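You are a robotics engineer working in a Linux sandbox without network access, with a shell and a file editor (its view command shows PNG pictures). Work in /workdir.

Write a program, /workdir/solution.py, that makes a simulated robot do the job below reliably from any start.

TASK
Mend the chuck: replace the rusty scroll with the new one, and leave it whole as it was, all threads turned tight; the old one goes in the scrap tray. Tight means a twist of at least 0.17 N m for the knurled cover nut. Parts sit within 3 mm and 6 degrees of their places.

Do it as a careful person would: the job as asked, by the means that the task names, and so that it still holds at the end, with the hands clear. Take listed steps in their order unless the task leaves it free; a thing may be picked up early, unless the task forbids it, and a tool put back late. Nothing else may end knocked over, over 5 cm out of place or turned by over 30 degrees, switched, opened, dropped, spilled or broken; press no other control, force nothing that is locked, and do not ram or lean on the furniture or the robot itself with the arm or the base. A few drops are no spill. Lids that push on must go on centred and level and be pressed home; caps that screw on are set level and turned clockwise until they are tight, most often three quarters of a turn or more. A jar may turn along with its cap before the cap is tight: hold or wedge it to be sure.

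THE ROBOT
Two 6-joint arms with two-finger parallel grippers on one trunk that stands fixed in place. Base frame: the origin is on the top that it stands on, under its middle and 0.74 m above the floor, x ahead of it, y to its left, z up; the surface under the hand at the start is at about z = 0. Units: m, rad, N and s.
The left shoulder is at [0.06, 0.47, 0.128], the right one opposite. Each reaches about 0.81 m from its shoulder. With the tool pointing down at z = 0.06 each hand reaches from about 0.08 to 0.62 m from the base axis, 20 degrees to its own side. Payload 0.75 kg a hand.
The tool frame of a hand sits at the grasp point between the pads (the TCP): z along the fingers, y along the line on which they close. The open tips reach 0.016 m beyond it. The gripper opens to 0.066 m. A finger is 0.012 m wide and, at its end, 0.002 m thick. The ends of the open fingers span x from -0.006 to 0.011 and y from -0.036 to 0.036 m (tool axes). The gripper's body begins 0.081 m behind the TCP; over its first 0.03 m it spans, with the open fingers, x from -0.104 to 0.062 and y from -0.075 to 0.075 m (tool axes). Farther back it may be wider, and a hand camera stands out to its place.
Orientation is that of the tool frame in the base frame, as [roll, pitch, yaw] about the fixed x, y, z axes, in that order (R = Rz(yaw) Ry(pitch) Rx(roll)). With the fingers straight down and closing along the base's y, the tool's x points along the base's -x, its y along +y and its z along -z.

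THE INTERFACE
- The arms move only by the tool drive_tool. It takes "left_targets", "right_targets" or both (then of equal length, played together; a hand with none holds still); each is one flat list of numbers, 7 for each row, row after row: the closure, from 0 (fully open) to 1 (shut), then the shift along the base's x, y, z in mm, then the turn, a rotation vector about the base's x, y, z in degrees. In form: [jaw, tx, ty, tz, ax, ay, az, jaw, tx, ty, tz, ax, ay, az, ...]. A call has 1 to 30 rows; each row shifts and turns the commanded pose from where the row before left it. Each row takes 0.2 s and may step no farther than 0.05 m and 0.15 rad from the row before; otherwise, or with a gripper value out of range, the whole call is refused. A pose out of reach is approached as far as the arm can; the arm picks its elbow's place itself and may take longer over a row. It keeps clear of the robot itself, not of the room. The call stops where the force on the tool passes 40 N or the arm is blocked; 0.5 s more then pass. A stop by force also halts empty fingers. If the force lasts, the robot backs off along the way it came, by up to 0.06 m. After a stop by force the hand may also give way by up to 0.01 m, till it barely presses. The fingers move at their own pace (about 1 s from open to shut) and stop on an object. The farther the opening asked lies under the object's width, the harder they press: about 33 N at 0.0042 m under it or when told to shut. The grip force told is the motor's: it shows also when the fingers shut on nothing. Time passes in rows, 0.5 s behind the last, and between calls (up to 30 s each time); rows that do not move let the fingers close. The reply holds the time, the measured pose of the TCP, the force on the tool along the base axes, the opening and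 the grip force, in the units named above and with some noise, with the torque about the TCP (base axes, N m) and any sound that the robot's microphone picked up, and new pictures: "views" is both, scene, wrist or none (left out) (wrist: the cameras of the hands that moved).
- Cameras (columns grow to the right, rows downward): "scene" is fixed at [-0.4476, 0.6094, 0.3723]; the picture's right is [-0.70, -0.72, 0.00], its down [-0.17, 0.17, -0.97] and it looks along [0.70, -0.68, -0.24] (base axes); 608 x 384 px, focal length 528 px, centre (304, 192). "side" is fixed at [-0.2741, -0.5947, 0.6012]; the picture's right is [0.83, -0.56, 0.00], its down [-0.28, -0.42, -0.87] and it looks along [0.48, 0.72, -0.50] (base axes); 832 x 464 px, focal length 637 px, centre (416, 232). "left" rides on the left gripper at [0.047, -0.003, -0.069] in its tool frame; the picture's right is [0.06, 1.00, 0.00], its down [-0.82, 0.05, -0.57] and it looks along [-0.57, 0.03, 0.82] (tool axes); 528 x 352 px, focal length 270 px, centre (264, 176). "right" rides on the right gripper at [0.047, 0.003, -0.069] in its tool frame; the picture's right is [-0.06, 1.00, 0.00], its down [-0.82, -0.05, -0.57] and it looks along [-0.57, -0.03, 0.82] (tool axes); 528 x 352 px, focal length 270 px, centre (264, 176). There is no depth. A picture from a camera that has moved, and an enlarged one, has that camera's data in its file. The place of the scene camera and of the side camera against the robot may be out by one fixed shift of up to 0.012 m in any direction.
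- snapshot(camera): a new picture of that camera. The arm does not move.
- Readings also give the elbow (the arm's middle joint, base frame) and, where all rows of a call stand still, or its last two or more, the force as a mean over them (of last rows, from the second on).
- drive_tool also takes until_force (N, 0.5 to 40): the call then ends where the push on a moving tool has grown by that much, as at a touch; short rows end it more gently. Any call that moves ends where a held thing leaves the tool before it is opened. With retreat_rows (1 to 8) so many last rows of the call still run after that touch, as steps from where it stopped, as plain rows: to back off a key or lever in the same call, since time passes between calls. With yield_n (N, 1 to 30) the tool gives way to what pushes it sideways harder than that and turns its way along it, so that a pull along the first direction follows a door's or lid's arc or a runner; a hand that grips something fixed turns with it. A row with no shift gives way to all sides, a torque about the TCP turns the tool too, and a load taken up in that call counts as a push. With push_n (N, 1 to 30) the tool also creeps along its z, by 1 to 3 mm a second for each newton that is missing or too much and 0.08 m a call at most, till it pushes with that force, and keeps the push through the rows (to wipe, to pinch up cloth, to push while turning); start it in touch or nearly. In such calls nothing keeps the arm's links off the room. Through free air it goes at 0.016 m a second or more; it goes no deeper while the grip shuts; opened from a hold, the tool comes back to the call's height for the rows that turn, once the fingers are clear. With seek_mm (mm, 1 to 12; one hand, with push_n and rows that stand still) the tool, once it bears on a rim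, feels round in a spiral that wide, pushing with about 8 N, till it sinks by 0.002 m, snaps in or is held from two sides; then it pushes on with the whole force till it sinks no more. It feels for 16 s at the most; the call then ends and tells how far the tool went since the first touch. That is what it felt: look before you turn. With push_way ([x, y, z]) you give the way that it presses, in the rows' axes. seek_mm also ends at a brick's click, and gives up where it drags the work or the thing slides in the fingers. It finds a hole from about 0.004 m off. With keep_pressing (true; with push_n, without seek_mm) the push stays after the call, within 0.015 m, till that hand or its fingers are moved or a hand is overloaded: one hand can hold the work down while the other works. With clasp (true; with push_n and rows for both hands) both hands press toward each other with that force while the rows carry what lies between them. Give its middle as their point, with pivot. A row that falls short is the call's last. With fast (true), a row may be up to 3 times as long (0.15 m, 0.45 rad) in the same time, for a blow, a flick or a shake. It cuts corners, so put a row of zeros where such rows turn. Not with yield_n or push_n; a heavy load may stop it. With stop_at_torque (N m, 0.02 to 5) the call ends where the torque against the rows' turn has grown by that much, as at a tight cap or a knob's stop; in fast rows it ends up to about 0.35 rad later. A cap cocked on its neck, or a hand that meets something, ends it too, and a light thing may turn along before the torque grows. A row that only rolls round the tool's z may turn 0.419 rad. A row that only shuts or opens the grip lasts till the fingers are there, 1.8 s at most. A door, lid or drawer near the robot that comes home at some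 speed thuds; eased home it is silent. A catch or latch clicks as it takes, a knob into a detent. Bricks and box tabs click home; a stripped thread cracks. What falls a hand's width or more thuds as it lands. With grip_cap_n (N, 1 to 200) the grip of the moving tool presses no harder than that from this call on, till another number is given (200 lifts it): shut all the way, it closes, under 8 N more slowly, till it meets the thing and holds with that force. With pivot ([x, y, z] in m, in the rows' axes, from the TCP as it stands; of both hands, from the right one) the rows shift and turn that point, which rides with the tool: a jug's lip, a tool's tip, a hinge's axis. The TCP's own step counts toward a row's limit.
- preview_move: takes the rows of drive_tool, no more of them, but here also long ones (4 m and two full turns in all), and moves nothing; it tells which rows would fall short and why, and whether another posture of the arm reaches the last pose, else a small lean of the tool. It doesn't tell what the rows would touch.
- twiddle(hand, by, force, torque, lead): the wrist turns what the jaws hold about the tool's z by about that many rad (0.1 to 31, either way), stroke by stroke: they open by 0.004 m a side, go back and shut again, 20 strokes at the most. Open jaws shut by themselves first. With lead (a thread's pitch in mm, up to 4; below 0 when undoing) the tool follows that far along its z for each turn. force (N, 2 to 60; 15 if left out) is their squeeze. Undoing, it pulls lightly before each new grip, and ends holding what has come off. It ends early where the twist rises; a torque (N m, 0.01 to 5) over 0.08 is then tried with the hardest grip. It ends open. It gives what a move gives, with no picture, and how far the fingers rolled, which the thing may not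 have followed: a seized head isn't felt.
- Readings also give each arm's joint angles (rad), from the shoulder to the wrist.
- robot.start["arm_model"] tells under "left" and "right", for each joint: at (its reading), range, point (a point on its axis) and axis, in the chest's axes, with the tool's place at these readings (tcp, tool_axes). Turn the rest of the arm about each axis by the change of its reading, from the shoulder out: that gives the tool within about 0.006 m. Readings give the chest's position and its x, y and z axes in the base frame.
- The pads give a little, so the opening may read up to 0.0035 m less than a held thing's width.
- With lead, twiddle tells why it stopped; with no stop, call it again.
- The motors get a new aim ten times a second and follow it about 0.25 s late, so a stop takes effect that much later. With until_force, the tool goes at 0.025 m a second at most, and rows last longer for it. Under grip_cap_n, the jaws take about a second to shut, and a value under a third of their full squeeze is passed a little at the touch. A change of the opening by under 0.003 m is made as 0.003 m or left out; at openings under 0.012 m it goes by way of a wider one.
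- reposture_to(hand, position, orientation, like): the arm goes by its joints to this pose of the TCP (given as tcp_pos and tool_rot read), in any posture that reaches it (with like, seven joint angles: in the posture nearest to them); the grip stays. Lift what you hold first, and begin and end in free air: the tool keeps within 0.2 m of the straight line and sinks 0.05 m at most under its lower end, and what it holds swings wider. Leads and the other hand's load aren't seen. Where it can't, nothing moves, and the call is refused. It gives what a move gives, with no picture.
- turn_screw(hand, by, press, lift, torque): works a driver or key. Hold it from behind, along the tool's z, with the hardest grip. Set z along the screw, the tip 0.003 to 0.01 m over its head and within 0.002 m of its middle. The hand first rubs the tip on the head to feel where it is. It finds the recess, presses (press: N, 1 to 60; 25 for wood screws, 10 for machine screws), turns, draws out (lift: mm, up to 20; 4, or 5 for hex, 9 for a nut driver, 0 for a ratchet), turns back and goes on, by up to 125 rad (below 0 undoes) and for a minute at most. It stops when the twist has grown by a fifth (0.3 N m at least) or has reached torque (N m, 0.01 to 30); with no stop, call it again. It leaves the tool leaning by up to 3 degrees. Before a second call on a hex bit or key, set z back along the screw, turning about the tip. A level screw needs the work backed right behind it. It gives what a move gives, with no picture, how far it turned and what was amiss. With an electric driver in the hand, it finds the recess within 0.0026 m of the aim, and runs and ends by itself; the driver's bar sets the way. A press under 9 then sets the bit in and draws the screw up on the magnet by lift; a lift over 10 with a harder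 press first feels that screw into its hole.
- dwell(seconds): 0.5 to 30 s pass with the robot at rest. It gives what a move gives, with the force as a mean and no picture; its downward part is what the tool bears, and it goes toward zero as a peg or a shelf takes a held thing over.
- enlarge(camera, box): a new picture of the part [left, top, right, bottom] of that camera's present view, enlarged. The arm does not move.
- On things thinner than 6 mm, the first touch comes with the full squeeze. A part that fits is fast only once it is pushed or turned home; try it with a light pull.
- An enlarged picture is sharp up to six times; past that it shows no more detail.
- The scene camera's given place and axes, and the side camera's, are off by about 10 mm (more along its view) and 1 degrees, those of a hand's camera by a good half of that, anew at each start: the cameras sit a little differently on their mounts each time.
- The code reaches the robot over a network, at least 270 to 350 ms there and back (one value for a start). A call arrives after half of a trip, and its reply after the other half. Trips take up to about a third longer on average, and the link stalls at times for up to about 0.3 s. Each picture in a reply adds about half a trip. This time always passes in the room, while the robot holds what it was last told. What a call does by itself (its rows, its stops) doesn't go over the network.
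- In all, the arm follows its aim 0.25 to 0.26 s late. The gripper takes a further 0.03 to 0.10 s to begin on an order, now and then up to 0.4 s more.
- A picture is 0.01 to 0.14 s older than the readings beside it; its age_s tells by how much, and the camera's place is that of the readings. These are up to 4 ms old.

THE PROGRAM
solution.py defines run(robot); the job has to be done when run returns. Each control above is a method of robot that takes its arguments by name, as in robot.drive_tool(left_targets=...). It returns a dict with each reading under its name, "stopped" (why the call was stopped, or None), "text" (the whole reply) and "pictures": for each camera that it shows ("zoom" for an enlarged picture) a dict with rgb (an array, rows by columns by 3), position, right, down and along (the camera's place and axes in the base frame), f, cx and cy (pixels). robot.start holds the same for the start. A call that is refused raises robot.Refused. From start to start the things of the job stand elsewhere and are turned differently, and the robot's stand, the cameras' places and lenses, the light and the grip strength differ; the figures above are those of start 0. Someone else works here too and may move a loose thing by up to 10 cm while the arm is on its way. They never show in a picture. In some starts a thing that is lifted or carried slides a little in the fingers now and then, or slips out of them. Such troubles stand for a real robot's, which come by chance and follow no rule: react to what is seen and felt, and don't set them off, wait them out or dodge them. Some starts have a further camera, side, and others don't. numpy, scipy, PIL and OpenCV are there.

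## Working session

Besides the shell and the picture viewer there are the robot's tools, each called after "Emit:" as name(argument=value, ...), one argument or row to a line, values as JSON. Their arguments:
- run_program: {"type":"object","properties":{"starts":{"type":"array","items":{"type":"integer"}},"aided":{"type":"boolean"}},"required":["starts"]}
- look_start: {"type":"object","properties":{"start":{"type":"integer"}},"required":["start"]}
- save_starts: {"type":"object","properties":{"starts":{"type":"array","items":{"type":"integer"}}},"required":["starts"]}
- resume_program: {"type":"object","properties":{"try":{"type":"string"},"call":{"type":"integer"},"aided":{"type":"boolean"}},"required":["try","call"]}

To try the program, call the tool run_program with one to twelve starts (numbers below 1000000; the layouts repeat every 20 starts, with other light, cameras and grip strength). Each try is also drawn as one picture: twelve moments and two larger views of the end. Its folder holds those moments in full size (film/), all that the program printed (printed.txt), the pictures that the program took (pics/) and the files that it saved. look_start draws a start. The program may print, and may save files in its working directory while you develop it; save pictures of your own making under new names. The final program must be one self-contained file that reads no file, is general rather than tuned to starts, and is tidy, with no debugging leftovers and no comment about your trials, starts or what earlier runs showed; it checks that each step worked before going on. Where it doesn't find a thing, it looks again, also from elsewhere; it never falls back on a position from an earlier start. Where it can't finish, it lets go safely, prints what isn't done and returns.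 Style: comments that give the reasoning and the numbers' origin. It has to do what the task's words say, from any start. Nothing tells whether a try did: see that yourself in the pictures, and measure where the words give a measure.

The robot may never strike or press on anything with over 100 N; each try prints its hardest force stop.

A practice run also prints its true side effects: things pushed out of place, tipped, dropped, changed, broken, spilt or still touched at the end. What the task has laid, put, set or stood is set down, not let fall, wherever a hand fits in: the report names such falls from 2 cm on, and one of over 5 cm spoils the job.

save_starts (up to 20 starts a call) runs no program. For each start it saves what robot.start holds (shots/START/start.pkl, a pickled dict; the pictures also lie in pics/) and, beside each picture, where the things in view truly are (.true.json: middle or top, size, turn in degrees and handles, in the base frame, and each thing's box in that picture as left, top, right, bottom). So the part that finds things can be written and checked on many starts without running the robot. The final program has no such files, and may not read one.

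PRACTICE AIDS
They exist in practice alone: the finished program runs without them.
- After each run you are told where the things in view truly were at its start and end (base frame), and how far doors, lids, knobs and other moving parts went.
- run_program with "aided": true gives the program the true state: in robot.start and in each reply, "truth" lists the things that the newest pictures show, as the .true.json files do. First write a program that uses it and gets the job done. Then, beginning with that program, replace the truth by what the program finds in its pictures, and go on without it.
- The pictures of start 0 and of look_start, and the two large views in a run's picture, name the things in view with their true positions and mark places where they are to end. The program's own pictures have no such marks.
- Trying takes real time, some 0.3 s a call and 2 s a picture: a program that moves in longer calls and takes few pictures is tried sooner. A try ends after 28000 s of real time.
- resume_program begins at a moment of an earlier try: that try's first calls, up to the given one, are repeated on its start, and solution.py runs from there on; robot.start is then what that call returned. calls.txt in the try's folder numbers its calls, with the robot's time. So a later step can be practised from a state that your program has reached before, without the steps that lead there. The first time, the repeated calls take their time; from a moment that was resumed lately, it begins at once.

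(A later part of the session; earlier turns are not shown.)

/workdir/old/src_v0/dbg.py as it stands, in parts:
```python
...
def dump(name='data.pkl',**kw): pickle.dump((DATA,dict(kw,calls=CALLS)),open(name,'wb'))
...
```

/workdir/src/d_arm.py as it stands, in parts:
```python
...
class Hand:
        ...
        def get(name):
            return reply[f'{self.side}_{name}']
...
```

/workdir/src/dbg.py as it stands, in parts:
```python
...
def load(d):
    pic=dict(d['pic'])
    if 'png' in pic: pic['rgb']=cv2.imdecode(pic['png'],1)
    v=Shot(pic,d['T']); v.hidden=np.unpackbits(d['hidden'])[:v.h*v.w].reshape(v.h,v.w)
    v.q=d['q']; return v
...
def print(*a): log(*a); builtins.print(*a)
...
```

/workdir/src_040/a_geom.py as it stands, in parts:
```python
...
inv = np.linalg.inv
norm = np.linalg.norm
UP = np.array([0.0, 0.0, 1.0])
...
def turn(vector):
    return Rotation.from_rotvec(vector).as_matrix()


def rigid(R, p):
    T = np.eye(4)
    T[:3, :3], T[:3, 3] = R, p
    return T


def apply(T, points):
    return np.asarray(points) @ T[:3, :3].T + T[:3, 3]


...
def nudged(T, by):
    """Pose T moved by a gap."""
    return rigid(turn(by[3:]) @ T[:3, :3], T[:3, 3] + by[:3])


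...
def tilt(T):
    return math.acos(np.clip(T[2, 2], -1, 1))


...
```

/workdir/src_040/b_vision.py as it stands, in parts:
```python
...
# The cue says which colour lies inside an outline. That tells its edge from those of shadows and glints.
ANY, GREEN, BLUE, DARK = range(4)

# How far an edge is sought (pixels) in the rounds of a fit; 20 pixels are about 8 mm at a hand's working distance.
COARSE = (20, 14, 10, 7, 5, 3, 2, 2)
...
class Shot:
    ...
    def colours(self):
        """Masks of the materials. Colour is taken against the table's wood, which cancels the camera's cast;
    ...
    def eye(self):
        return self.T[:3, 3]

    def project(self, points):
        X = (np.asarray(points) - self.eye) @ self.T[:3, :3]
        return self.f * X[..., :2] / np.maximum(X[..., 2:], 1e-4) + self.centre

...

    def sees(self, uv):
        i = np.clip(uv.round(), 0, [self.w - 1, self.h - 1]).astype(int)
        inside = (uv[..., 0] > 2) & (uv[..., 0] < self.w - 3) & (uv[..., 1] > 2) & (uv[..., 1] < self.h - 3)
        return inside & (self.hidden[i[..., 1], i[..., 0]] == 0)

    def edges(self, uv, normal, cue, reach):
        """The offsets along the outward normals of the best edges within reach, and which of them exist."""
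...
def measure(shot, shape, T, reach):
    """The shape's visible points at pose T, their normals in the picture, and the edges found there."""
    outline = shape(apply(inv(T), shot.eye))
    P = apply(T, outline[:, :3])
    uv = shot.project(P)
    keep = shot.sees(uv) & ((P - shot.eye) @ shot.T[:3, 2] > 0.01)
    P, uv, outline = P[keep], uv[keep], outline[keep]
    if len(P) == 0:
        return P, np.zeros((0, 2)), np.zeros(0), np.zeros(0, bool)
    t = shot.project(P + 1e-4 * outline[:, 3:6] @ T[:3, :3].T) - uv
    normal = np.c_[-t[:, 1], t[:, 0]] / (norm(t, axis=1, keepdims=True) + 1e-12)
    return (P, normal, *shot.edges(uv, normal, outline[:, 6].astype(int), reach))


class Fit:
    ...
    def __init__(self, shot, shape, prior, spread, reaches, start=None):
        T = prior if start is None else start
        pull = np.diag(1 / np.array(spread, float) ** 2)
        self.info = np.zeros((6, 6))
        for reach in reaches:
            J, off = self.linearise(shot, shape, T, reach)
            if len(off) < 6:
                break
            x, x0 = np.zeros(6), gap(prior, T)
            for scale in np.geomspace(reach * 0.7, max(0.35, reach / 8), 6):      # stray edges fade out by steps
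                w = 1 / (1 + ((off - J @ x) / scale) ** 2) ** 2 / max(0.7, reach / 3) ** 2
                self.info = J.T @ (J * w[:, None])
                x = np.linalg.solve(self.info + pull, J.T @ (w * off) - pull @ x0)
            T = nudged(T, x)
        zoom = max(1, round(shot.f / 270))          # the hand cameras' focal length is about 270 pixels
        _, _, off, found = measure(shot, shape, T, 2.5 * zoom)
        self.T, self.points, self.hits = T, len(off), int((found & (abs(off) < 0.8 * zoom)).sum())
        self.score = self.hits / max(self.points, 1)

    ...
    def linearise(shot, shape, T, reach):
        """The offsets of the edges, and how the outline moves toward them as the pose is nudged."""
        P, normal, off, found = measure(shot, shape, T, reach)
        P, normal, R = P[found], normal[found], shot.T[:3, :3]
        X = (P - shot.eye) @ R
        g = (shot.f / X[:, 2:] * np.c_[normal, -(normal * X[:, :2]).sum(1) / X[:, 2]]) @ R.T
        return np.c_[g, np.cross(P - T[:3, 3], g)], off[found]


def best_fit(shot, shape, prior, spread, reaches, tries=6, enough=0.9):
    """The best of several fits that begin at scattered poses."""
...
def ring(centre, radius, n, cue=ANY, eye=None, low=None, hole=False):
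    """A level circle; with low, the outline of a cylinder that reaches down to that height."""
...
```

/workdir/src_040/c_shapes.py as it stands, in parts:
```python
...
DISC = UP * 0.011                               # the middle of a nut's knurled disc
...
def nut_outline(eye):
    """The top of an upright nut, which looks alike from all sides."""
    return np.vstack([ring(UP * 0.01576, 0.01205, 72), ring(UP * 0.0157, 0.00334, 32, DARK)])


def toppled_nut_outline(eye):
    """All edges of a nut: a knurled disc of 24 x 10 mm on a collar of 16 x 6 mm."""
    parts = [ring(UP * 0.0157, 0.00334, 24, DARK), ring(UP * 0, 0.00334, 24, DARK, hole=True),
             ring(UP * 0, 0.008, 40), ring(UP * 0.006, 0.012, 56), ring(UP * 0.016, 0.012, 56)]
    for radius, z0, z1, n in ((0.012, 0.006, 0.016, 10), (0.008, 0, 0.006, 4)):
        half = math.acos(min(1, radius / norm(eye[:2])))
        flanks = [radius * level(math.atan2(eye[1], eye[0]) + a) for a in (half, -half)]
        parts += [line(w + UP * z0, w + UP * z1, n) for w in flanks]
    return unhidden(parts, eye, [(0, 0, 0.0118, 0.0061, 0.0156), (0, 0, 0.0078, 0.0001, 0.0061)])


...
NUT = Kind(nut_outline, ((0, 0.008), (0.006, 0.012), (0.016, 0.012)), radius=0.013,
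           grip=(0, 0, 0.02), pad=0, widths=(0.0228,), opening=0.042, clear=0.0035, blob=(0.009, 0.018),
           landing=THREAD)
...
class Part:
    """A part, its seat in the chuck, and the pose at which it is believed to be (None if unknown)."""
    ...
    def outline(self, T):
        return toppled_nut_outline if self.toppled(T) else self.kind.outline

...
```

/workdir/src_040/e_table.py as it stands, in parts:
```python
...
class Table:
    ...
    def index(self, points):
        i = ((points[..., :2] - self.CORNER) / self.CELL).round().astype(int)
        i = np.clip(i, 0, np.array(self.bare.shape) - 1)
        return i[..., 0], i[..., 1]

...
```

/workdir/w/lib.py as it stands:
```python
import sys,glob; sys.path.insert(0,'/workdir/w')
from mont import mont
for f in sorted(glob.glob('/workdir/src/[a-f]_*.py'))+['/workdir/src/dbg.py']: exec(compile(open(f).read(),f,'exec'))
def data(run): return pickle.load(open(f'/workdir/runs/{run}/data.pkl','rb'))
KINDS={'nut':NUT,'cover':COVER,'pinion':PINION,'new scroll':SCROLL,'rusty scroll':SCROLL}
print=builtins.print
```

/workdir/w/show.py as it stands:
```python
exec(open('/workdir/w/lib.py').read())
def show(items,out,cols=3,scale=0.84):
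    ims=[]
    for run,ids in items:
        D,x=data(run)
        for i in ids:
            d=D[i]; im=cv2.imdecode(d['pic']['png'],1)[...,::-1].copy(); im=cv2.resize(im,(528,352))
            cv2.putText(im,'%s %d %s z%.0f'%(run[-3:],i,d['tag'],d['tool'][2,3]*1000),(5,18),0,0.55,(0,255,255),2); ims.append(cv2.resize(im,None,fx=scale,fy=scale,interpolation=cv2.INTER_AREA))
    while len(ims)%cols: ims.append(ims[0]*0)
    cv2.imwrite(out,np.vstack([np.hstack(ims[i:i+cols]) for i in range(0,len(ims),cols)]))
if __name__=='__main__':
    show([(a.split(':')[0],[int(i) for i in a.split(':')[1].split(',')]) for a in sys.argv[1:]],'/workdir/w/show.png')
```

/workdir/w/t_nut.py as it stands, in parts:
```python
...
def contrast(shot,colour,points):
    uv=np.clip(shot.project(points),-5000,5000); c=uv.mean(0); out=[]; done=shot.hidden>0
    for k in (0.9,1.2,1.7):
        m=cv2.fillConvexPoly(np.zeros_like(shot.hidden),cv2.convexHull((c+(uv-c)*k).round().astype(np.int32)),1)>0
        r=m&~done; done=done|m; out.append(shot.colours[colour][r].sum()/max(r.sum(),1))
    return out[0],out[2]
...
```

```bash
cd /workdir && python3 w/show.py 043_start406:71,73,77 043_start415:65,67,71 043_start400:83,85,86
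cat > w/t_nut4.py <<'E'
import pickle,numpy as np
R=pickle.load(open('/tmp/nut2.pkl','rb'))
def stats(f,name):
    out=[]
    for tag in ('find','inspect'):
        t=[r for r in R if r['dist']<=0.012 and r['tag']==tag]; n=[r for r in R if r['dist']>0.012 and r['tag']==tag]
        out.append('%s true %d/%d (chuck %d/%d) false %d/%d'%(tag,sum(map(f,t)),len(t),sum(f(r) for r in t if r['floor']),sum(1 for r in t if r['floor']),sum(map(f,n)),len(n)))
    print(name,' | '.join(out))
con=lambda r:r['con'][0]-r['con'][1]
stats(lambda r:r['score']>0.68,'now')
stats(lambda r:r['vis'],'vis')
stats(lambda r:r['vis'] and r['score']>0.68,'vis+now')
for w in (0.3,0.5,1):
  for th in np.arange(0.6,1.6,0.1):
    if 0.55<th-w*0.6<0.75 or 0.4<th-w*0.8<0.65: stats(lambda r:r['vis'] and r['score']+w*con(r)>th,'w%.1f th%.1f'%(w,th))
f=[r for r in R if r['dist']>0.012 and r['vis'] and r['score']+0.5*con(r)>1.0]
for r in f: print(r['run'],r['i'],r['tag'],r['floor'],(r['p']*1000).round(),(r['c'][:2]*1000).round(),'s%.2f n%d con %.2f %.2f rng %.2f d%.3f'%(r['score'],r['points'],*r['con'],r['rng'],r['dist']))
E
python3 w/t_nut4.py
```

```text
now find true 84/87 (chuck 17/20) false 54/461 | inspect true 159/209 (chuck 17/39) false 21/451
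vis find true 87/87 (chuck 20/20) false 399/461 | inspect true 209/209 (chuck 39/39) false 353/451
vis+now find true 84/87 (chuck 17/20) false 45/461 | inspect true 159/209 (chuck 17/39) false 19/451
w0.3 th0.7 find true 87/87 (chuck 20/20) false 180/461 | inspect true 201/209 (chuck 37/39) false 86/451
w0.3 th0.8 find true 87/87 (chuck 20/20) false 61/461 | inspect true 183/209 (chuck 25/39) false 31/451
w0.3 th0.9 find true 85/87 (chuck 18/20) false 16/461 | inspect true 169/209 (chuck 20/39) false 4/451
w0.5 th0.9 find true 87/87 (chuck 20/20) false 73/461 | inspect true 193/209 (chuck 34/39) false 46/451
w0.5 th1.0 find true 87/87 (chuck 20/20) false 25/461 | inspect true 181/209 (chuck 23/39) false 6/451
w1.0 th1.2 find true 87/87 (chuck 20/20) false 57/461 | inspect true 196/209 (chuck 36/39) false 35/451
w1.0 th1.3 find true 86/87 (chuck 19/20) false 28/461 | inspect true 191/209 (chuck 32/39) false 21/451
w1.0 th1.4 find true 85/87 (chuck 18/20) false 14/461 | inspect true 183/209 (chuck 26/39) false 7/451
040_start202 71 inspect 0 [  48. -136.    0.] [154.   6.] s0.70 n54 con 0.70 0.00 rng 0.16 d0.013
040_start207 73 find 0 [248.  76.   0.] [157.   5.] s0.71 n166 con 0.67 0.04 rng 0.52 d0.253
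040_start208 59 find 0 [76. 36.  0.] [196. -55.] s0.75 n81 con 1.00 0.30 rng 0.50 d0.178
042_start307 71 inspect 0 [ 232. -180.    0.] [157.   7.] s0.86 n104 con 0.99 0.00 rng 0.13 d0.012
042_start311 26 find 0 [248.  48.   0.] [175.   5.] s0.65 n163 con 0.96 0.23 rng 0.44 d0.056
042_start312 77 find 0 [192. -44.   0.] [104. -98.] s0.75 n167 con 0.77 0.05 rng 0.46 d0.155
043_start400 84 inspect 0 [344. -84.   0.] [166.  -8.] s0.72 n58 con 0.65 0.00 rng 0.27 d0.152
043_start400 86 find 0 [116. -72.   0.] [166.  -8.] s0.62 n155 con 0.98 0.15 rng 0.36 d0.079
043_start402 33 find 0 [ 296. -328.    0.] [155.   9.] s0.77 n162 con 0.85 0.33 rng 0.37 d0.216
043_start402 36 find 0.092 [156.  -8.  92.] [155.   9.] s0.63 n104 con 0.97 0.09 rng 0.35 d1.130
043_start402 37 find 0 [320. 132.   0.] [155.   9.] s0.69 n52 con 1.00 0.25 rng 0.57 d0.284
043_start402 37 find 0 [312.  96.   0.] [155.   9.] s0.82 n60 con 0.66 0.22 rng 0.54 d0.245
043_start405 26 find 0 [ 364. -256.    0.] [ 171. -103.] s0.84 n147 con 0.81 0.44 rng 0.44 d0.088
043_start405 71 find 0 [ 244. -132.    0.] [ 171. -103.] s0.68 n158 con 0.95 0.26 rng 0.39 d0.128
043_start405 93 find 0 [ 368. -336.    0.] [ 171. -103.] s0.74 n78 con 1.00 0.12 rng 0.43 d0.174
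043_start405 93 find 0 [ 368. -256.    0.] [ 171. -103.] s0.89 n162 con 0.81 0.56 rng 0.44 d0.147
043_start406 73 inspect 0 [244. -52.   0.] [152. -47.] s0.63 n166 con 0.93 0.08 rng 0.22 d0.203
043_start406 78 find 0 [ 128. -112.    0.] [152. -47.] s0.72 n86 con 0.98 0.16 rng 0.35 d0.086
043_start406 84 inspect 0 [216.  32.   0.] [152. -47.] s0.60 n137 con 0.88 0.05 rng 0.14 d0.251
043_start406 89 find 0 [ 320. -236.    0.] [152. -47.] s0.66 n166 con 0.98 0.22 rng 0.38 d0.221
043_start408 60 find 0 [168.  96.   0.] [194. -55.] s0.65 n160 con 0.94 0.15 rng 0.38 d0.270
043_start408 60 find 0 [392. -12.   0.] [194. -55.] s0.73 n66 con 0.99 0.44 rng 0.47 d0.171
043_start408 61 find 0 [168.  96.   0.] [194. -55.] s0.69 n160 con 0.90 0.13 rng 0.42 d0.270
043_start415 73 find 0 [ 244. -360.    0.] [157. -97.] s1.00 n104 con 0.94 0.00 rng 0.41 d0.012
043_start415 79 find 0 [  20. -376.    0.] [157. -97.] s0.75 n53 con 0.81 0.01 rng 0.59 d0.209
043_start415 80 inspect 0 [336.  64.   0.] [157. -97.] s0.75 n68 con 0.68 0.05 rng 0.57 d0.410
043_start415 85 find 0 [ 348. -276.    0.] [157. -97.] s0.66 n104 con 0.93 0.24 rng 0.44 d0.091
043_start415 92 find 0 [ 244. -360.    0.] [157. -97.] s1.00 n104 con 0.93 0.00 rng 0.41 d0.012
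043_start415 96 find 0.092 [ 104. -108.   92.] [157. -97.] s0.82 n152 con 0.96 0.40 rng 0.49 d0.014
043_start415 98 find 0 [ 156. -436.    0.] [157. -97.] s0.65 n63 con 0.95 0.24 rng 0.41 d0.112
043_start415 101 find 0 [ 344. -348.    0.] [157. -97.] s0.80 n59 con 1.00 0.15 rng 0.42 d0.070
```

View /workdir/w/show.png

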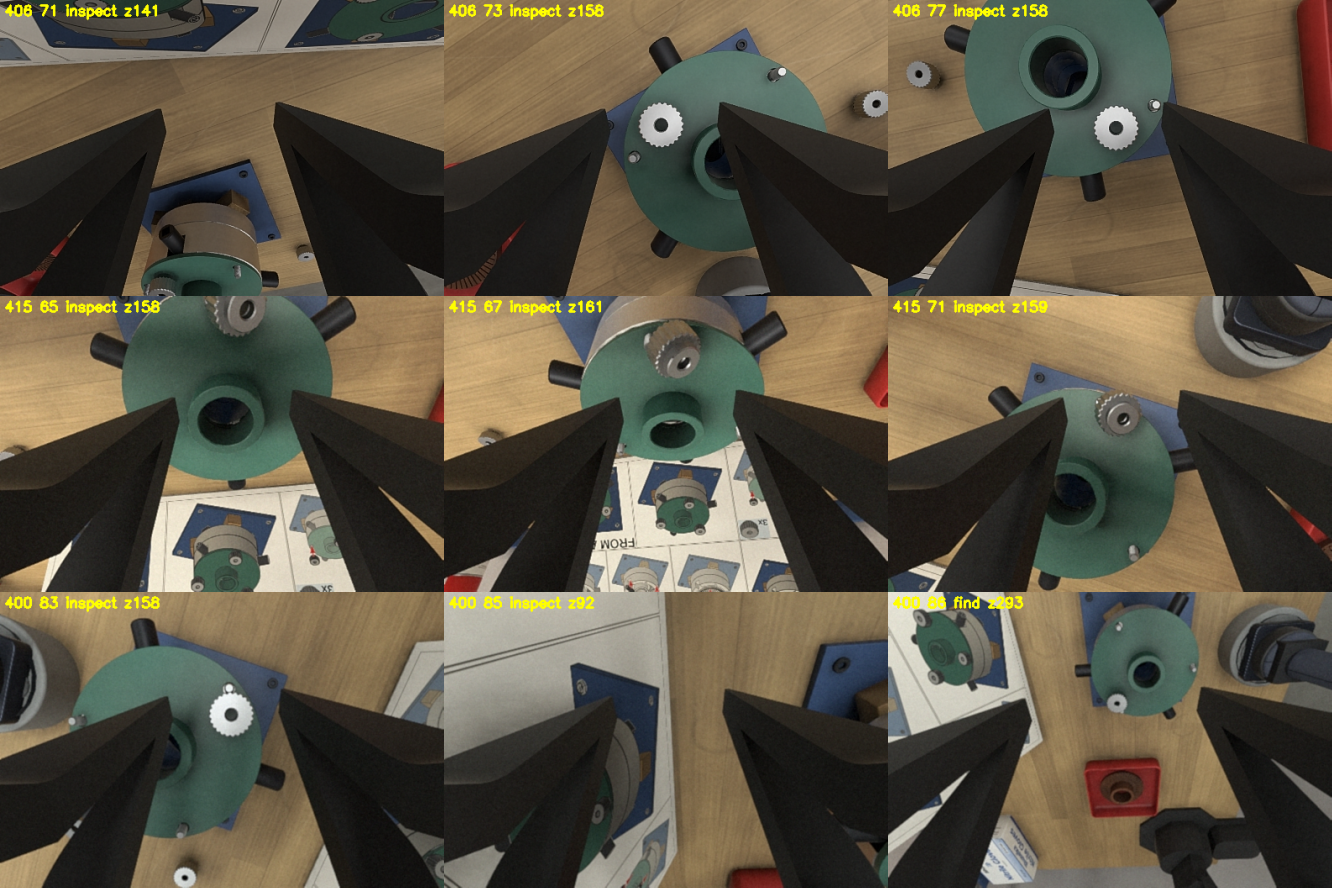

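```bash
cd /workdir && cat > w/t_nut5.py <<'E'
exec(open('/workdir/w/lib.py').read())
R=pickle.load(open('/tmp/nut2.pkl','rb'))
def shares(shot,points):
    uv=np.clip(shot.project(points),-5000,5000); c=uv.mean(0); out=[]; done=shot.hidden>0
    for k in (0.9,1.2,1.8):
        m=cv2.fillConvexPoly(np.zeros_like(shot.hidden),cv2.convexHull((c+(uv-c)*k).round().astype(np.int32)),1)>0
        r=m&~done; done=done|m; out.append({n:shot.colours[n][r].sum()/max(r.sum(),1) for n in ('grey','wood','green')})
    return out[0],out[2]
def loose(shot,T,shape,tooth):
    P,n,off,ok=measure(shot,shape,T,2.5)
    if len(P)==0: return 0
    L=apply(inv(T),P); k=norm(L[:,:2],axis=1)>0.0115
    tol=0.8+k*tooth*shot.f/norm(P-shot.eye,axis=1)
    return (ok&(abs(off)<tol)).mean()
part=Part('n',NUT,'grey',np.eye(4))
for run in sorted({r['run'] for r in R}):
    D,x=data(run); last=None
    for r in R:
        if r['run']==run:
            if last!=r['i']: shot=load(D[r['i']]); last=r['i']
            r['in'],r['out']=shares(shot,apply(r['T'],NUT.hull))
            r['loose']=[loose(shot,r['T'],part.outline(r['T']),t) for t in (0.0003,0.0005)]
pickle.dump(R,open('/tmp/nut3.pkl','wb'))
E
time python3 w/t_nut5.py
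cat > w/t_nut6.py <<'E'
import pickle,numpy as np
np.set_printoptions(suppress=True,linewidth=200)
R=pickle.load(open('/tmp/nut3.pkl','rb'))
for r in R: r['ground']=r['out']['green' if r['floor'] else 'wood']
for name,S in (('true',[r for r in R if r['dist']<=0.015]),('false',[r for r in R if r['dist']>0.015])):
  for floor in (0,0.092):
    for tag in ('find','inspect'):
        s=[r for r in S if r['floor']==floor and r['tag']==tag]
        A=np.array([(r['score'],*r['loose'],r['in']['grey'],r['out']['grey'],r['ground']) for r in s])
        print(name,floor,tag,len(s))
        for q in ((0,5,50) if name=='true' else (50,90,100)): print('   ',q,np.percentile(A,q,axis=0).round(2))
def stats(f,name):
    out=[]
    for tag in ('find','inspect'):
        t=[r for r in R if r['dist']<=0.015 and r['tag']==tag]; n=[r for r in R if r['dist']>0.015 and r['tag']==tag]
        out.append('%s true %d/%d (chuck %d/%d) false %d/%d'%(tag,sum(map(f,t)),len(t),sum(f(r) for r in t if r['floor']),sum(1 for r in t if r['floor']),sum(map(f,n)),len(n)))
    print(name,' | '.join(out))
for g in (0.2,0.3,0.4,0.5):
  for th in (0.4,0.5,0.6,0.68): stats(lambda r:r['ground']>g and r['score']>th and r['in']['grey']>0.4,'g%.1f th%.2f'%(g,th))
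E
python3 w/t_nut6.py
```

```text
true 0 find 69
    0 [0.69 0.69 0.69 0.69 0.   0.64]
    5 [0.73 0.75 0.76 0.75 0.   0.93]
    50 [0.99 1.   1.   0.93 0.   1.  ]
true 0 inspect 172
    0 [0.42 0.51 0.55 0.43 0.   0.41]
    5 [0.53 0.62 0.66 0.68 0.   0.91]
    50 [0.81 0.94 0.95 0.94 0.   1.  ]
true 0.092 find 21
    0 [0.64 0.69 0.73 0.75 0.   0.25]
    5 [0.64 0.69 0.73 0.75 0.01 0.28]
    50 [0.89 0.9  0.91 0.96 0.05 0.51]
true 0.092 inspect 39
    0 [0.43 0.55 0.57 0.7  0.   0.13]
    5 [0.46 0.58 0.58 0.79 0.   0.22]
    50 [0.65 0.81 0.83 0.98 0.09 0.58]
false 0 find 432
    50 [0.56 0.59 0.61 0.91 0.43 0.43]
    90 [0.69 0.72 0.73 1.   0.66 0.67]
    100 [0.89 0.9  0.91 1.   1.   1.  ]
false 0 inspect 437
    50 [0.49 0.55 0.57 0.94 0.42 0.39]
    90 [0.63 0.69 0.71 1.   0.68 0.66]
    100 [0.78 0.84 0.88 1.   1.   1.  ]
false 0.092 find 26
    50 [0.54 0.6  0.63 0.62 0.04 0.93]
    90 [0.62 0.69 0.69 1.   0.48 1.  ]
    100 [0.69 0.72 0.75 1.   0.68 1.  ]
false 0.092 inspect 12
    50 [0.48 0.54 0.6  0.66 0.03 0.84]
    90 [0.54 0.62 0.68 0.97 0.47 1.  ]
    100 [0.62 0.68 0.69 1.   0.62 1.  ]
g0.2 th0.40 find true 90/90 (chuck 21/21) false 345/458 | inspect true 210/211 (chuck 38/39) false 333/449
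g0.2 th0.50 find true 90/90 (chuck 21/21) false 280/458 | inspect true 199/211 (chuck 33/39) false 190/449
g0.2 th0.60 find true 90/90 (chuck 21/21) false 123/458 | inspect true 178/211 (chuck 21/39) false 61/449
g0.2 th0.68 find true 87/90 (chuck 18/21) false 43/458 | inspect true 161/211 (chuck 17/39) false 18/449
g0.3 th0.40 find true 87/90 (chuck 18/21) false 286/458 | inspect true 207/211 (chuck 35/39) false 274/449
g0.3 th0.50 find true 87/90 (chuck 18/21) false 237/458 | inspect true 198/211 (chuck 32/39) false 151/449
g0.3 th0.60 find true 87/90 (chuck 18/21) false 103/458 | inspect true 178/211 (chuck 21/39) false 51/449
g0.3 th0.68 find true 84/90 (chuck 15/21) false 40/458 | inspect true 161/211 (chuck 17/39) false 15/449
g0.4 th0.40 find true 85/90 (chuck 16/21) false 225/458 | inspect true 204/211 (chuck 32/39) false 182/449
g0.4 th0.50 find true 85/90 (chuck 16/21) false 190/458 | inspect true 195/211 (chuck 29/39) false 97/449
g0.4 th0.60 find true 85/90 (chuck 16/21) false 77/458 | inspect true 176/211 (chuck 19/39) false 27/449
g0.4 th0.68 find true 82/90 (chuck 13/21) false 30/458 | inspect true 159/211 (chuck 15/39) false 9/449
g0.5 th0.40 find true 81/90 (chuck 12/21) false 145/458 | inspect true 195/211 (chuck 24/39) false 114/449
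g0.5 th0.50 find true 81/90 (chuck 12/21) false 126/458 | inspect true 186/211 (chuck 21/39) false 63/449
g0.5 th0.60 find true 81/90 (chuck 12/21) false 47/458 | inspect true 170/211 (chuck 13/39) false 16/449
g0.5 th0.68 find true 80/90 (chuck 11/21) false 19/458 | inspect true 155/211 (chuck 11/39) false 5/449
real	0m24.746s
user	0m23.933s
sys	0m0.944s
```

```bash
cd /workdir && cat > w/t_nut7.py <<'E'
exec(open('/workdir/w/t_nut6.py').read().split('for name,S')[0])
src=open('/workdir/w/t_nut6.py').read(); exec(src[src.index('def stats'):src.index('for g in')])
con=lambda r:r['in']['grey']-r['out']['grey']
for th in (1.2,1.3,1.4,1.5): stats(lambda r:r['loose'][1]+con(r)>th,'loose+con>%.1f'%th)
for th in (1.1,1.2,1.3,1.4): stats(lambda r:r['score']+con(r)>th,'score+con>%.1f'%th)
for g in (0.6,0.7,0.8):
  for th in (1.1,1.2,1.3): stats(lambda r:r['score']+con(r)>th and (r['floor'] or r['ground']>g),'g%.1f score+con>%.1f'%(g,th))
  for th in (0.4,0.5): stats(lambda r:r['score']>th and con(r)>0.5 and (r['floor'] or r['ground']>g),'g%.1f con>.5 score>%.1f'%(g,th))
for r in R:
    if r['dist']>0.015 and r['score']+con(r)>1.2 and (r['floor'] or r['ground']>0.7): print(r['run'],r['i'],r['tag'],r['floor'],(r['p']*1000).round(),(r['c'][:2]*1000).round(),'s%.2f n%d con %.2f g%.2f rng %.2f d%.3f'%(r['score'],r['points'],con(r),r['ground'],r['rng'],r['dist']),r['vis'])
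print()
for r in R:
    if r['dist']<=0.015 and not(r['score']+con(r)>1.2 and (r['floor'] or r['ground']>0.7)): print(r['run'],r['i'],r['tag'],r['floor'],(r['p']*1000).round(),(r['c'][:2]*1000).round(),'s%.2f n%d con %.2f %.2f g%.2f rng %.2f d%.3f'%(r['score'],r['points'],r['in']['grey'],r['out']['grey'],r['ground'],r['rng'],r['dist']),r['tilt'])
E
python3 w/t_nut7.py
```

```text
loose+con>1.2 find true 90/90 (chuck 21/21) false 113/458 | inspect true 204/211 (chuck 37/39) false 102/449
loose+con>1.3 find true 90/90 (chuck 21/21) false 57/458 | inspect true 201/211 (chuck 37/39) false 61/449
loose+con>1.4 find true 88/90 (chuck 19/21) false 27/458 | inspect true 197/211 (chuck 36/39) false 41/449
loose+con>1.5 find true 84/90 (chuck 18/21) false 15/458 | inspect true 188/211 (chuck 30/39) false 20/449
score+con>1.1 find true 90/90 (chuck 21/21) false 141/458 | inspect true 203/211 (chuck 37/39) false 121/449
score+con>1.2 find true 90/90 (chuck 21/21) false 72/458 | inspect true 199/211 (chuck 36/39) false 79/449
score+con>1.3 find true 89/90 (chuck 20/21) false 39/458 | inspect true 194/211 (chuck 33/39) false 48/449
score+con>1.4 find true 87/90 (chuck 18/21) false 18/458 | inspect true 182/211 (chuck 24/39) false 27/449
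g0.6 score+con>1.1 find true 70/90 (chuck 1/21) false 40/458 | inspect true 168/211 (chuck 3/39) false 51/449
g0.6 score+con>1.2 find true 70/90 (chuck 1/21) false 25/458 | inspect true 166/211 (chuck 3/39) false 42/449
g0.6 score+con>1.3 find true 70/90 (chuck 1/21) false 14/458 | inspect true 164/211 (chuck 3/39) false 36/449
g0.6 con>.5 score>0.4 find true 70/90 (chuck 1/21) false 45/458 | inspect true 169/211 (chuck 3/39) false 58/449
g0.6 con>.5 score>0.5 find true 70/90 (chuck 1/21) false 42/458 | inspect true 165/211 (chuck 3/39) false 36/449
g0.7 score+con>1.1 find true 69/90 (chuck 1/21) false 21/458 | inspect true 167/211 (chuck 3/39) false 29/449
g0.7 score+con>1.2 find true 69/90 (chuck 1/21) false 13/458 | inspect true 165/211 (chuck 3/39) false 23/449
g0.7 score+con>1.3 find true 69/90 (chuck 1/21) false 9/458 | inspect true 163/211 (chuck 3/39) false 19/449
g0.7 con>.5 score>0.4 find true 69/90 (chuck 1/21) false 22/458 | inspect true 168/211 (chuck 3/39) false 31/449
g0.7 con>.5 score>0.5 find true 69/90 (chuck 1/21) false 21/458 | inspect true 164/211 (chuck 3/39) false 17/449
g0.8 score+con>1.1 find true 68/90 (chuck 1/21) false 11/458 | inspect true 166/211 (chuck 3/39) false 15/449
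g0.8 score+con>1.2 find true 68/90 (chuck 1/21) false 7/458 | inspect true 164/211 (chuck 3/39) false 12/449
g0.8 score+con>1.3 find true 68/90 (chuck 1/21) false 5/458 | inspect true 162/211 (chuck 3/39) false 10/449
g0.8 con>.5 score>0.4 find true 68/90 (chuck 1/21) false 12/458 | inspect true 166/211 (chuck 3/39) false 16/449
g0.8 con>.5 score>0.5 find true 68/90 (chuck 1/21) false 11/458 | inspect true 163/211 (chuck 3/39) false 11/449
040_start202 71 inspect 0 [ 288. -164.    0.] [154.   6.] s0.55 n58 con 0.89 g0.99 rng 0.19 d0.147 True
040_start203 68 inspect 0 [ -72. -160.    0.] [168.   7.] s0.53 n57 con 0.83 g0.97 rng 0.20 d0.141 True
040_start208 59 find 0 [76. 36.  0.] [196. -55.] s0.75 n81 con 0.70 g0.72 rng 0.50 d0.178 True
040_start208 64 inspect 0 [ 412. -208.    0.] [196. -55.] s0.49 n77 con 0.91 g0.96 rng 0.17 d0.107 True
040_start209 46 inspect 0 [  64. -196.    0.] [182. -11.] s0.45 n164 con 0.78 g0.84 rng 0.16 d0.066 True
042_start317 71 inspect 0 [ 340. -296.    0.] [ 175. -100.] s0.51 n51 con 0.87 g1.00 rng 0.20 d0.139 True
043_start400 82 inspect 0 [268.   0.   0.] [166.  -8.] s0.50 n148 con 0.94 g0.73 rng 0.22 d0.165 False
043_start400 83 inspect 0 [348. -96.   0.] [166.  -8.] s0.68 n95 con 0.52 g0.79 rng 0.30 d0.146 True
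043_start400 83 inspect 0 [260. -16.   0.] [166.  -8.] s0.49 n165 con 0.93 g0.70 rng 0.22 d0.149 True
043_start400 84 inspect 0 [260. -20.   0.] [166.  -8.] s0.48 n138 con 0.93 g0.74 rng 0.23 d0.147 True
043_start400 84 inspect 0 [344. -84.   0.] [166.  -8.] s0.72 n58 con 0.65 g1.00 rng 0.27 d0.152 True
043_start400 86 find 0 [344. 140.   0.] [166.  -8.] s0.60 n127 con 0.68 g0.70 rng 0.44 d0.325 True
043_start402 33 find 0 [ 248. -280.    0.] [155.   9.] s0.58 n148 con 0.65 g0.88 rng 0.37 d0.149 True
043_start402 33 find 0 [ 296. -328.    0.] [155.   9.] s0.77 n162 con 0.57 g0.71 rng 0.37 d0.216 True
043_start402 34 find 0 [ 252. -280.    0.] [155.   9.] s0.62 n162 con 0.59 g0.86 rng 0.42 d0.150 True
043_start402 36 find 0.092 [156.  -8.  92.] [155.   9.] s0.63 n104 con 0.89 g0.00 rng 0.35 d1.130 True
043_start402 37 find 0 [320. 132.   0.] [155.   9.] s0.69 n52 con 0.74 g0.76 rng 0.57 d0.284 True
043_start402 37 find 0 [312.  96.   0.] [155.   9.] s0.82 n60 con 0.45 g0.79 rng 0.54 d0.245 True
043_start405 25 inspect 0 [ 352. -304.    0.] [ 171. -103.] s0.57 n53 con 0.67 g1.00 rng 0.21 d0.112 True
043_start405 69 inspect 0 [260. -80.   0.] [ 171. -103.] s0.45 n154 con 0.92 g0.73 rng 0.25 d0.152 True
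043_start405 92 inspect 0 [ 356. -316.    0.] [ 171. -103.] s0.52 n67 con 0.87 g1.00 rng 0.21 d0.160 True
043_start405 93 find 0 [ 368. -336.    0.] [ 171. -103.] s0.74 n78 con 0.89 g0.90 rng 0.43 d0.174 True
043_start406 73 inspect 0 [80. 40.  0.] [152. -47.] s0.64 n139 con 0.90 g0.72 rng 0.27 d0.206 False
043_start406 77 inspect 0 [248. -56.   0.] [152. -47.] s0.50 n142 con 0.89 g0.71 rng 0.21 d0.195 True
043_start406 77 inspect 0 [  84. -160.    0.] [152. -47.] s0.56 n167 con 0.84 g0.76 rng 0.27 d0.045 False
043_start406 84 inspect 0 [216.  32.   0.] [152. -47.] s0.60 n137 con 0.83 g0.70 rng 0.14 d0.251 True
043_start406 85 inspect 0.092 [152. -52.  92.] [152. -47.] s0.54 n70 con 0.68 g1.00 rng 0.14 d0.046 True
043_start406 95 inspect 0 [244. -56.   0.] [152. -47.] s0.56 n139 con 0.87 g0.89 rng 0.23 d0.201 True
043_start408 60 find 0 [168.  96.   0.] [194. -55.] s0.65 n160 con 0.81 g0.87 rng 0.38 d0.270 True
043_start408 61 find 0 [168.  96.   0.] [194. -55.] s0.69 n160 con 0.76 g0.86 rng 0.42 d0.270 True
043_start412 21 inspect 0.092 [ 108. -104.   92.] [106. -97.] s0.39 n54 con 0.94 g0.62 rng 0.12 d0.042 True
043_start415 67 inspect 0 [ 164. -204.    0.] [157. -97.] s0.51 n147 con 0.73 g0.78 rng 0.26 d0.168 True
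043_start415 71 inspect 0 [ 128. -200.    0.] [157. -97.] s0.54 n110 con 0.88 g0.93 rng 0.25 d0.193 False
043_start415 79 find 0 [  20. -376.    0.] [157. -97.] s0.75 n53 con 0.81 g1.00 rng 0.59 d0.209 True
043_start415 80 inspect 0 [336.  64.   0.] [157. -97.] s0.75 n68 con 0.63 g0.97 rng 0.57 d0.410 True
043_start415 83 inspect 0 [ 128. -200.    0.] [157. -97.] s0.69 n65 con 0.76 g0.78 rng 0.25 d0.191 False
043_start415 97 inspect 0 [164.  36.   0.] [157. -97.] s0.56 n148 con 0.85 g0.82 rng 0.26 d0.388 True
043_start415 98 find 0 [ 156. -436.    0.] [157. -97.] s0.65 n63 con 0.73 g0.73 rng 0.41 d0.112 True
043_start415 101 find 0 [ 344. -348.    0.] [157. -97.] s0.80 n59 con 0.86 g0.87 rng 0.42 d0.070 True

040_start212 64 inspect 0 [ 104. -248.    0.] [105. -97.] s0.48 n56 con 0.70 0.00 g1.00 rng 0.14 d0.008 0
042_start304 68 inspect 0 [ 144. -204.    0.] [178. -47.] s0.53 n77 con 0.43 0.00 g1.00 rng 0.18 d0.004 0
042_start310 77 inspect 0 [ 144. -156.    0.] [186.   2.] s0.56 n71 con 0.62 0.00 g1.00 rng 0.16 d0.004 0
042_start311 27 inspect 0 [300.  28.   0.] [175.   5.] s0.64 n127 con 0.90 0.45 g0.56 rng 0.19 d0.003 90
042_start312 76 inspect 0 [ 168. -192.    0.] [104. -98.] s0.63 n164 con 0.88 0.09 g0.70 rng 0.13 d0.006 90
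042_start312 77 find 0 [ 164. -192.    0.] [104. -98.] s0.69 n166 con 0.92 0.20 g0.64 rng 0.39 d0.005 90
042_start312 78 inspect 0 [ 160. -196.    0.] [104. -98.] s0.49 n142 con 0.60 0.05 g0.75 rng 0.14 d0.005 90
042_start312 79 inspect 0 [ 156. -196.    0.] [104. -98.] s0.46 n168 con 0.57 0.09 g0.72 rng 0.14 d0.003 90
043_start400 83 inspect 0.092 [200.  36.  92.] [166.  -8.] s0.43 n122 con 1.00 0.58 g0.26 rng 0.13 d0.008 0
043_start400 84 inspect 0.092 [200.  36.  92.] [166.  -8.] s0.46 n123 con 1.00 0.67 g0.20 rng 0.12 d0.010 0
043_start405 69 inspect 0 [ 348. -212.    0.] [ 171. -103.] s0.53 n176 con 0.98 0.42 g0.52 rng 0.27 d0.003 180
043_start405 72 inspect 0 [ 348. -212.    0.] [ 171. -103.] s0.51 n164 con 1.00 0.37 g0.41 rng 0.13 d0.001 180
043_start405 75 inspect 0 [ 252. -348.    0.] [ 171. -103.] s0.42 n136 con 0.49 0.00 g0.86 rng 0.13 d0.009 90
043_start415 83 inspect 0.092 [104. -88.  92.] [157. -97.] s0.58 n154 con 1.00 0.42 g0.37 rng 0.13 d0.002 153
```

```bash
cd /workdir && for d in runs/039_* runs/040_* runs/042_*; do n=$(grep -c 'inspect.*FAIL' $d/log.txt); s=$(grep -c 'slipped' $d/log.txt); [ "$n$s" != "00" ] && { echo "-- $d"; grep -A6 'slipped' $d/log.txt | grep -E 'slipped|inspect' | cut -c1-140; }; done | head -90
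```

```text
-- runs/039_start112
  947 #541  The rusty scroll slipped out of the fingers.
  954 #546   inspect rusty scroll ok pic39 s0.81/162 [103.7 -98.9 55.7 y2 t0.2] true [ 120 -100   71] y-92 t0 d[ 0.1 -0.1  0.2]
 1012 #584   inspect new scroll ok pic43 s0.94/168 [152.5 -336.3 -0.4 y-0 t0.4] true [ 160 -340   16] y170 t0 d[0.2 0.  0.2]
 1749 #1053  The nut slipped out of the fingers.
 1759 #1061   inspect nut ok pic75 s0.86/104 [108.3 -232.7 2.2 y1 t0.3] true [ 119 -233    8] y12 t0 d[-9.1 -6.6  2.2]
-- runs/039_start75
 1742 #1071  The nut slipped out of the fingers.
 1750 #1076   inspect nut ok pic71 s0.68/104 [141.8 -256.7 -2.2 y-42 t0.2] true [ 149 -260    8] y-27 t0 d[-1.  -0.4 -2.2]
-- runs/039_start76
 1749 #1105  The nut slipped out of the fingers.
 1759 #1113   inspect nut ok pic74 s0.94/104 [160.3 -189.2 -1.6 y5 t0.1] true [ 157 -193    8] y10 t0 d[-3.3 -8.1 -1.6]
-- runs/039_start78
-- runs/039_start86
 1030 #579  The new scroll slipped out of the fingers.
 1041 #587   inspect new scroll ok pic45 s0.79/166 [177.2 -199.2 -0.1 y-0 t0.3] true [ 191 -205   16] y-62 t0 d[  2.1 -12.1  -0.1]
-- runs/040_start207
-- runs/040_start208
-- runs/042_start304
 1588 #1004  The second nut slipped out of the fingers; looking for it.
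 1601 #1012   inspect second nut ok pic69 s0.88/104 [63.3 -134.9 2.0 y0 t0.1] true [  59 -141    8] y127 t0 d[-0.2 -8.5  2. ]
-- runs/042_start311
  778 #423  The third nut slipped out of the fingers; looking for it.
  786 #428   inspect third nut FAIL pic25 s0.46/74 [200.8 -76.1 0.0 y-112 t0.0] true [ 267 -123    8] y114 t0 d
  808 #435   inspect third nut ok pic27 s0.63/165 [309.5 23.5 12.7 y162 t87.3] true [296  22  12] y-108 t90 d[ 1.  -0.2  1. ]
-- runs/042_start312
  363 #194  The first nut slipped out of the fingers; looking for it.
  372 #199   inspect first nut ok pic21 s0.81/104 [162.4 -241.6 -0.2 y46 t0.2] true [ 172 -245    8] y91 t0 d[ 2.1 -3.6 -0.2]
 1198 #692  The new scroll slipped out of the fingers; looking for it.
 1204 #697   inspect new scroll ok pic54 s0.95/170 [151.8 -336.5 0.6 y-0 t0.1] true [ 159 -340   16] y170 t0 d[-2.2 -1.8  0.6]
 1554 #945  The first nut slipped out of the fingers; looking for it.
 1563 #950   inspect first nut FAIL pic76 s0.42/104 [153.2 -197.0 0.0 y-13 t0.0] true [ 175 -199   12] y104 t90 d
 1583 #957   inspect first nut ok pic78 s0.61/150 [155.2 -196.0 11.5 y-169 t91.2] true [ 175 -199   12] y104 t90 d[ 0.  -0.4 -0.4]
 1597 #968   inspect first nut ok pic79 s0.64/148 [155.4 -195.8 12.4 y-168 t91.2] true [ 175 -199   12] y104 t90 d[0.2 0.1 0.9]
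```

```bash
cd /workdir && cp -r src src_043 && cat w/ed.py && python3 - <<'E'
import re
def sub(f,a,b):
    s=open(f).read(); assert s.count(a)==1,(f,a,s.count(a)); open(f,'w').write(s.replace(a,b))
b='src/b_vision.py'; c='src/c_shapes.py'; d='src/d_arm.py'; f='src/f_job.py'
sub(b,"""ANY, GREEN, BLUE, DARK = range(4)
""","""# A knurled outline has no such colour, and its teeth stand half a millimetre to either side of it.
KNURLED, ANY, GREEN, BLUE, DARK = range(-1, 4)
TOOTH = 0.0005
""")
sub(b,'''    def sees(self, uv):''','''    def contrast(self, colour, points):
        """By how much more of this colour there is within the hull of the points than in a ring around it."""
        uv = np.clip(self.project(points), -5000, 5000)
        hulls = (cv2.convexHull((uv.mean(0) + (uv - uv.mean(0)) * k).astype(np.int32)) for k in (0.9, 1.2, 1.8))
        inside, border, outside = (cv2.fillConvexPoly(np.zeros_like(self.hidden), h, 1) > self.hidden for h in hulls)
        shares = [self.colours[colour][region].sum() / max(region.sum(), 1) for region in (inside, outside & ~border)]
        return shares[0] - shares[1]

    def sees(self, uv):''')
sub(b,'''    """The shape's visible points at pose T, their normals in the picture, and the edges found there."""''',
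'''    """The shape's visible points at pose T, their cues, their normals in the picture, and the edges found there."""''')
sub(b,'''    P, uv, outline = P[keep], uv[keep], outline[keep]
    if len(P) == 0:
        return P, np.zeros((0, 2)), np.zeros(0), np.zeros(0, bool)
    t = shot.project(P + 1e-4 * outline[:, 3:6] @ T[:3, :3].T) - uv
    normal = np.c_[-t[:, 1], t[:, 0]] / (norm(t, axis=1, keepdims=True) + 1e-12)
    return (P, normal, *shot.edges(uv, normal, outline[:, 6].astype(int), reach))''',
'''    P, uv, cue = P[keep], uv[keep], outline[keep, 6].astype(int)
    if len(P) == 0:
        return P, cue, np.zeros((0, 2)), np.zeros(0), np.zeros(0, bool)
    t = shot.project(P + 1e-4 * outline[keep, 3:6] @ T[:3, :3].T) - uv
    normal = np.c_[-t[:, 1], t[:, 0]] / (norm(t, axis=1, keepdims=True) + 1e-12)
    return (P, cue, normal, *shot.edges(uv, normal, cue, reach))''')
sub(b,'''        _, _, off, found = measure(shot, shape, T, 2.5 * zoom)
        self.T, self.points, self.hits = T, len(off), int((found & (abs(off) < 0.8 * zoom)).sum())''',
'''        P, cue, _, off, found = measure(shot, shape, T, 2.5 * zoom)
        near = abs(off) < 0.8 * zoom + (cue == KNURLED) * TOOTH * shot.f / norm(P - shot.eye, axis=1)
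        self.T, self.points, self.hits = T, len(off), int((found & near).sum())''')
sub(b,"P, normal, off, found = measure(shot, shape, T, reach)","P, _, normal, off, found = measure(shot, shape, T, reach)")
sub(c,"ring(UP * 0.01576, 0.01205, 72)","ring(UP * 0.01576, 0.01205, 72, KNURLED)")
sub(c,"ring(UP * 0, 0.008, 40), ring(UP * 0.006, 0.012, 56), ring(UP * 0.016, 0.012, 56)]","ring(UP * 0, 0.008, 40), ring(UP * 0.006, 0.012, 56, KNURLED), ring(UP * 0.016, 0.012, 56, KNURLED)]")
sub('src/dbg.py',"P,n,off,ok=measure","P,_,n,off,ok=measure")
E
cat > w/t_nut8.py <<'E'
exec(open('/workdir/w/lib.py').read())
import os
from multiprocessing import Pool
part=Part('n',NUT,'grey',np.eye(4))
def one(run):
    run=run.split('/')[-1]; D,x=data(run); out=[]
    for i,d in enumerate(D):
        if d.get('part','').split()[-1:]!=['nut'] or d['tag']!='inspect': continue
        shot=load(d); g=d['fit']
        t=[t for t in d['truth'] if 'nut' in t['name']]
        t=min(t,key=lambda t:norm(np.array(t['centre'])-g[:3,3])) if t else None
        near=t is not None and norm(np.array(t['centre'])[:2]-g[:2,3])<0.03
        spread=np.r_[0.005,0.005,0.003,[0.06 if tilt(g)>0.08 else 0.015]*2,0.1]
        g=nudged(g,np.r_[0.001,-0.001,0.001,0,0,0])
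        fit=best_fit(shot,part.outline(g),g,spread,COARSE,tries=8,enough=0.8)
        T=fit.T@rigid(turn([0,np.pi,0]),2*DISC); fl=best_fit(shot,part.outline(T),T,spread,COARSE,tries=3)
        out.append((run,i,near,t['tilt'] if t else -1,round(math.degrees(tilt(fit.T))),round(g[2,3]*1000),fit.score,fit.points,fl.score,shot.contrast('grey',apply(fit.T,NUT.hull))))
    return out
if __name__=='__main__':
    R=[r for o in Pool(2).map(one,sorted(glob.glob('/workdir/runs/04[023]_*')),1) for r in o]
    up=[r for r in R if r[2] and r[3]<10 and r[4]<20]
    A=np.array([(r[6],r[8],r[6]-r[8],r[9]) for r in up]); print(len(up)); print(np.percentile(A,[0,2,5,50,95,100],axis=0).round(2))
    for r in R:
        if r not in up or r[6]<0.75 or r[6]-r[8]<0.2: print(*[round(v,2) if isinstance(v,float) else v for v in r])
E
time python3 w/t_nut8.py
```

```text
def sub(f,a,b,n=1):
    f='/workdir/src/'+f
    s=open(f).read(); assert s.count(a)>=1,(f,a); open(f,'w').write(s.replace(a,b,n))
def between(f,a,b,new):
    """replace from the start of a up to (not including) b"""
    f='/workdir/src/'+f
    s=open(f).read(); i=s.index(a); j=s.index(b,i+1) if b else len(s); open(f,'w').write(s[:i]+new+s[j:])
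124
[[ 0.    0.   -1.   -1.  ]
 [ 0.23  0.38  0.01  0.26]
 [ 0.69  0.47  0.12  0.81]
 [ 0.95  0.53  0.42  0.94]
 [ 1.    0.61  0.49  0.98]
 [ 1.    1.    0.54  0.99]]
040_start207 72 False 0 0 1 0.28 104 0.21 0.0
040_start207 74 False 0 55 8 0.46 56 0.41 0.0
040_start210 63 True 0 0 29 0.51 104 0.33 -0.31
040_start210 67 True 0 0 -3 0.81 104 0.65 0.95
042_start311 25 False 0 0 1 0.4 104 0.4 -0.0
042_start311 27 False 0 51 40 0.0 0 0.0 0.0
042_start311 74 True 56 23 30 0.48 104 0.42 0.33
042_start312 76 True 90 0 1 0.48 104 0.44 0.06
042_start312 78 True 90 91 13 0.81 149 0.55 0.51
042_start312 79 False 0 41 33 0.69 39 0.65 0.0
043_start400 21 True 90 0 99 0.42 104 0.39 0.24
043_start400 23 True 90 93 13 0.35 158 0.32 -0.05
043_start400 24 False 90 87 13 0.38 156 0.37 0.31
043_start400 26 False 0 21 39 0.0 0 0.0 0.0
043_start400 83 True 0 0 90 0.7 104 0.56 0.71
043_start400 85 True 0 0 90 0.0 0 0.0 0.0
043_start405 25 True 90 0 1 0.62 104 0.61 0.05
043_start405 27 False 90 57 32 0.55 160 0.58 0.0
043_start405 70 False 57 0 103 0.2 81 0.24 0.09
043_start405 72 False 57 107 44 0.0 0 0.0 0.0
043_start405 73 True 90 0 1 0.65 104 0.65 0.53
043_start405 75 True 90 21 31 0.43 104 0.39 0.05
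043_start405 79 True 0 0 99 0.0 0 0.0 -1.0
043_start405 81 False 57 0 34 0.39 104 0.37 0.0
043_start405 92 True 57 0 1 0.48 104 0.47 0.52
043_start405 94 False 0 57 8 0.23 128 0.22 0.0
043_start405 95 True 57 2 26 0.43 104 0.3 0.02
043_start406 71 True 0 0 103 0.0 0 1.0 0.56
043_start406 73 True 0 0 93 0.7 104 0.64 0.9
043_start406 75 False 0 58 7 0.49 143 0.33 0.31
043_start406 76 False 0 56 7 0.42 141 0.37 0.29
043_start406 77 True 0 0 93 0.69 104 0.63 0.9
043_start406 80 False 0 92 13 0.25 165 0.29 -0.61
043_start406 81 False 0 57 7 0.5 142 0.38 0.28
043_start406 82 True 0 0 93 0.69 104 0.55 0.94
043_start406 84 False 0 57 7 0.29 156 0.29 -0.15
043_start406 85 True 0 0 93 0.69 104 0.66 0.95
043_start406 87 False 0 61 8 0.43 145 0.41 0.42
043_start406 88 True 0 1 93 0.69 104 0.57 0.92
043_start406 91 False 0 88 13 0.33 98 0.38 0.18
043_start406 93 False 0 53 8 0.3 155 0.33 -0.05
043_start406 95 True 0 92 105 0.63 122 0.46 0.75
043_start412 22 False 0 1 33 0.0 0 0.12 0.0
043_start415 65 True 153 0 103 0.54 104 0.47 0.18
043_start415 67 True 153 56 100 0.72 127 0.64 0.6
043_start415 70 False 153 89 13 0.0 0 0.0 0.0
043_start415 71 True 153 1 93 0.77 104 0.7 0.65
043_start415 74 False 0 63 7 0.61 144 0.5 0.4
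043_start415 77 False 0 103 11 0.66 160 0.69 0.18
043_start415 78 False 0 101 11 0.61 160 0.6 -0.38
043_start415 81 False 153 56 8 0.0 0 0.0 0.0
043_start415 82 False 153 91 13 0.0 0 0.0 0.0
043_start415 84 True 153 0 93 0.0 0 0.0 0.0
043_start415 87 False 153 87 13 0.53 165 0.54 0.29
043_start415 89 False 153 57 8 0.54 150 0.57 -0.21
043_start415 91 True 153 93 105 0.82 76 0.75 0.88
043_start415 93 False 0 57 8 0.49 140 0.4 -0.0
043_start415 94 False 0 58 7 0.51 141 0.48 0.42
043_start415 97 True 153 88 105 0.5 132 0.45 0.11
043_start415 100 False 153 86 13 0.59 140 0.54 0.03
043_start415 102 False 0 53 8 0.45 139 0.4 0.33
real	0m27.455s
user	0m45.756s
sys	0m2.404s
```

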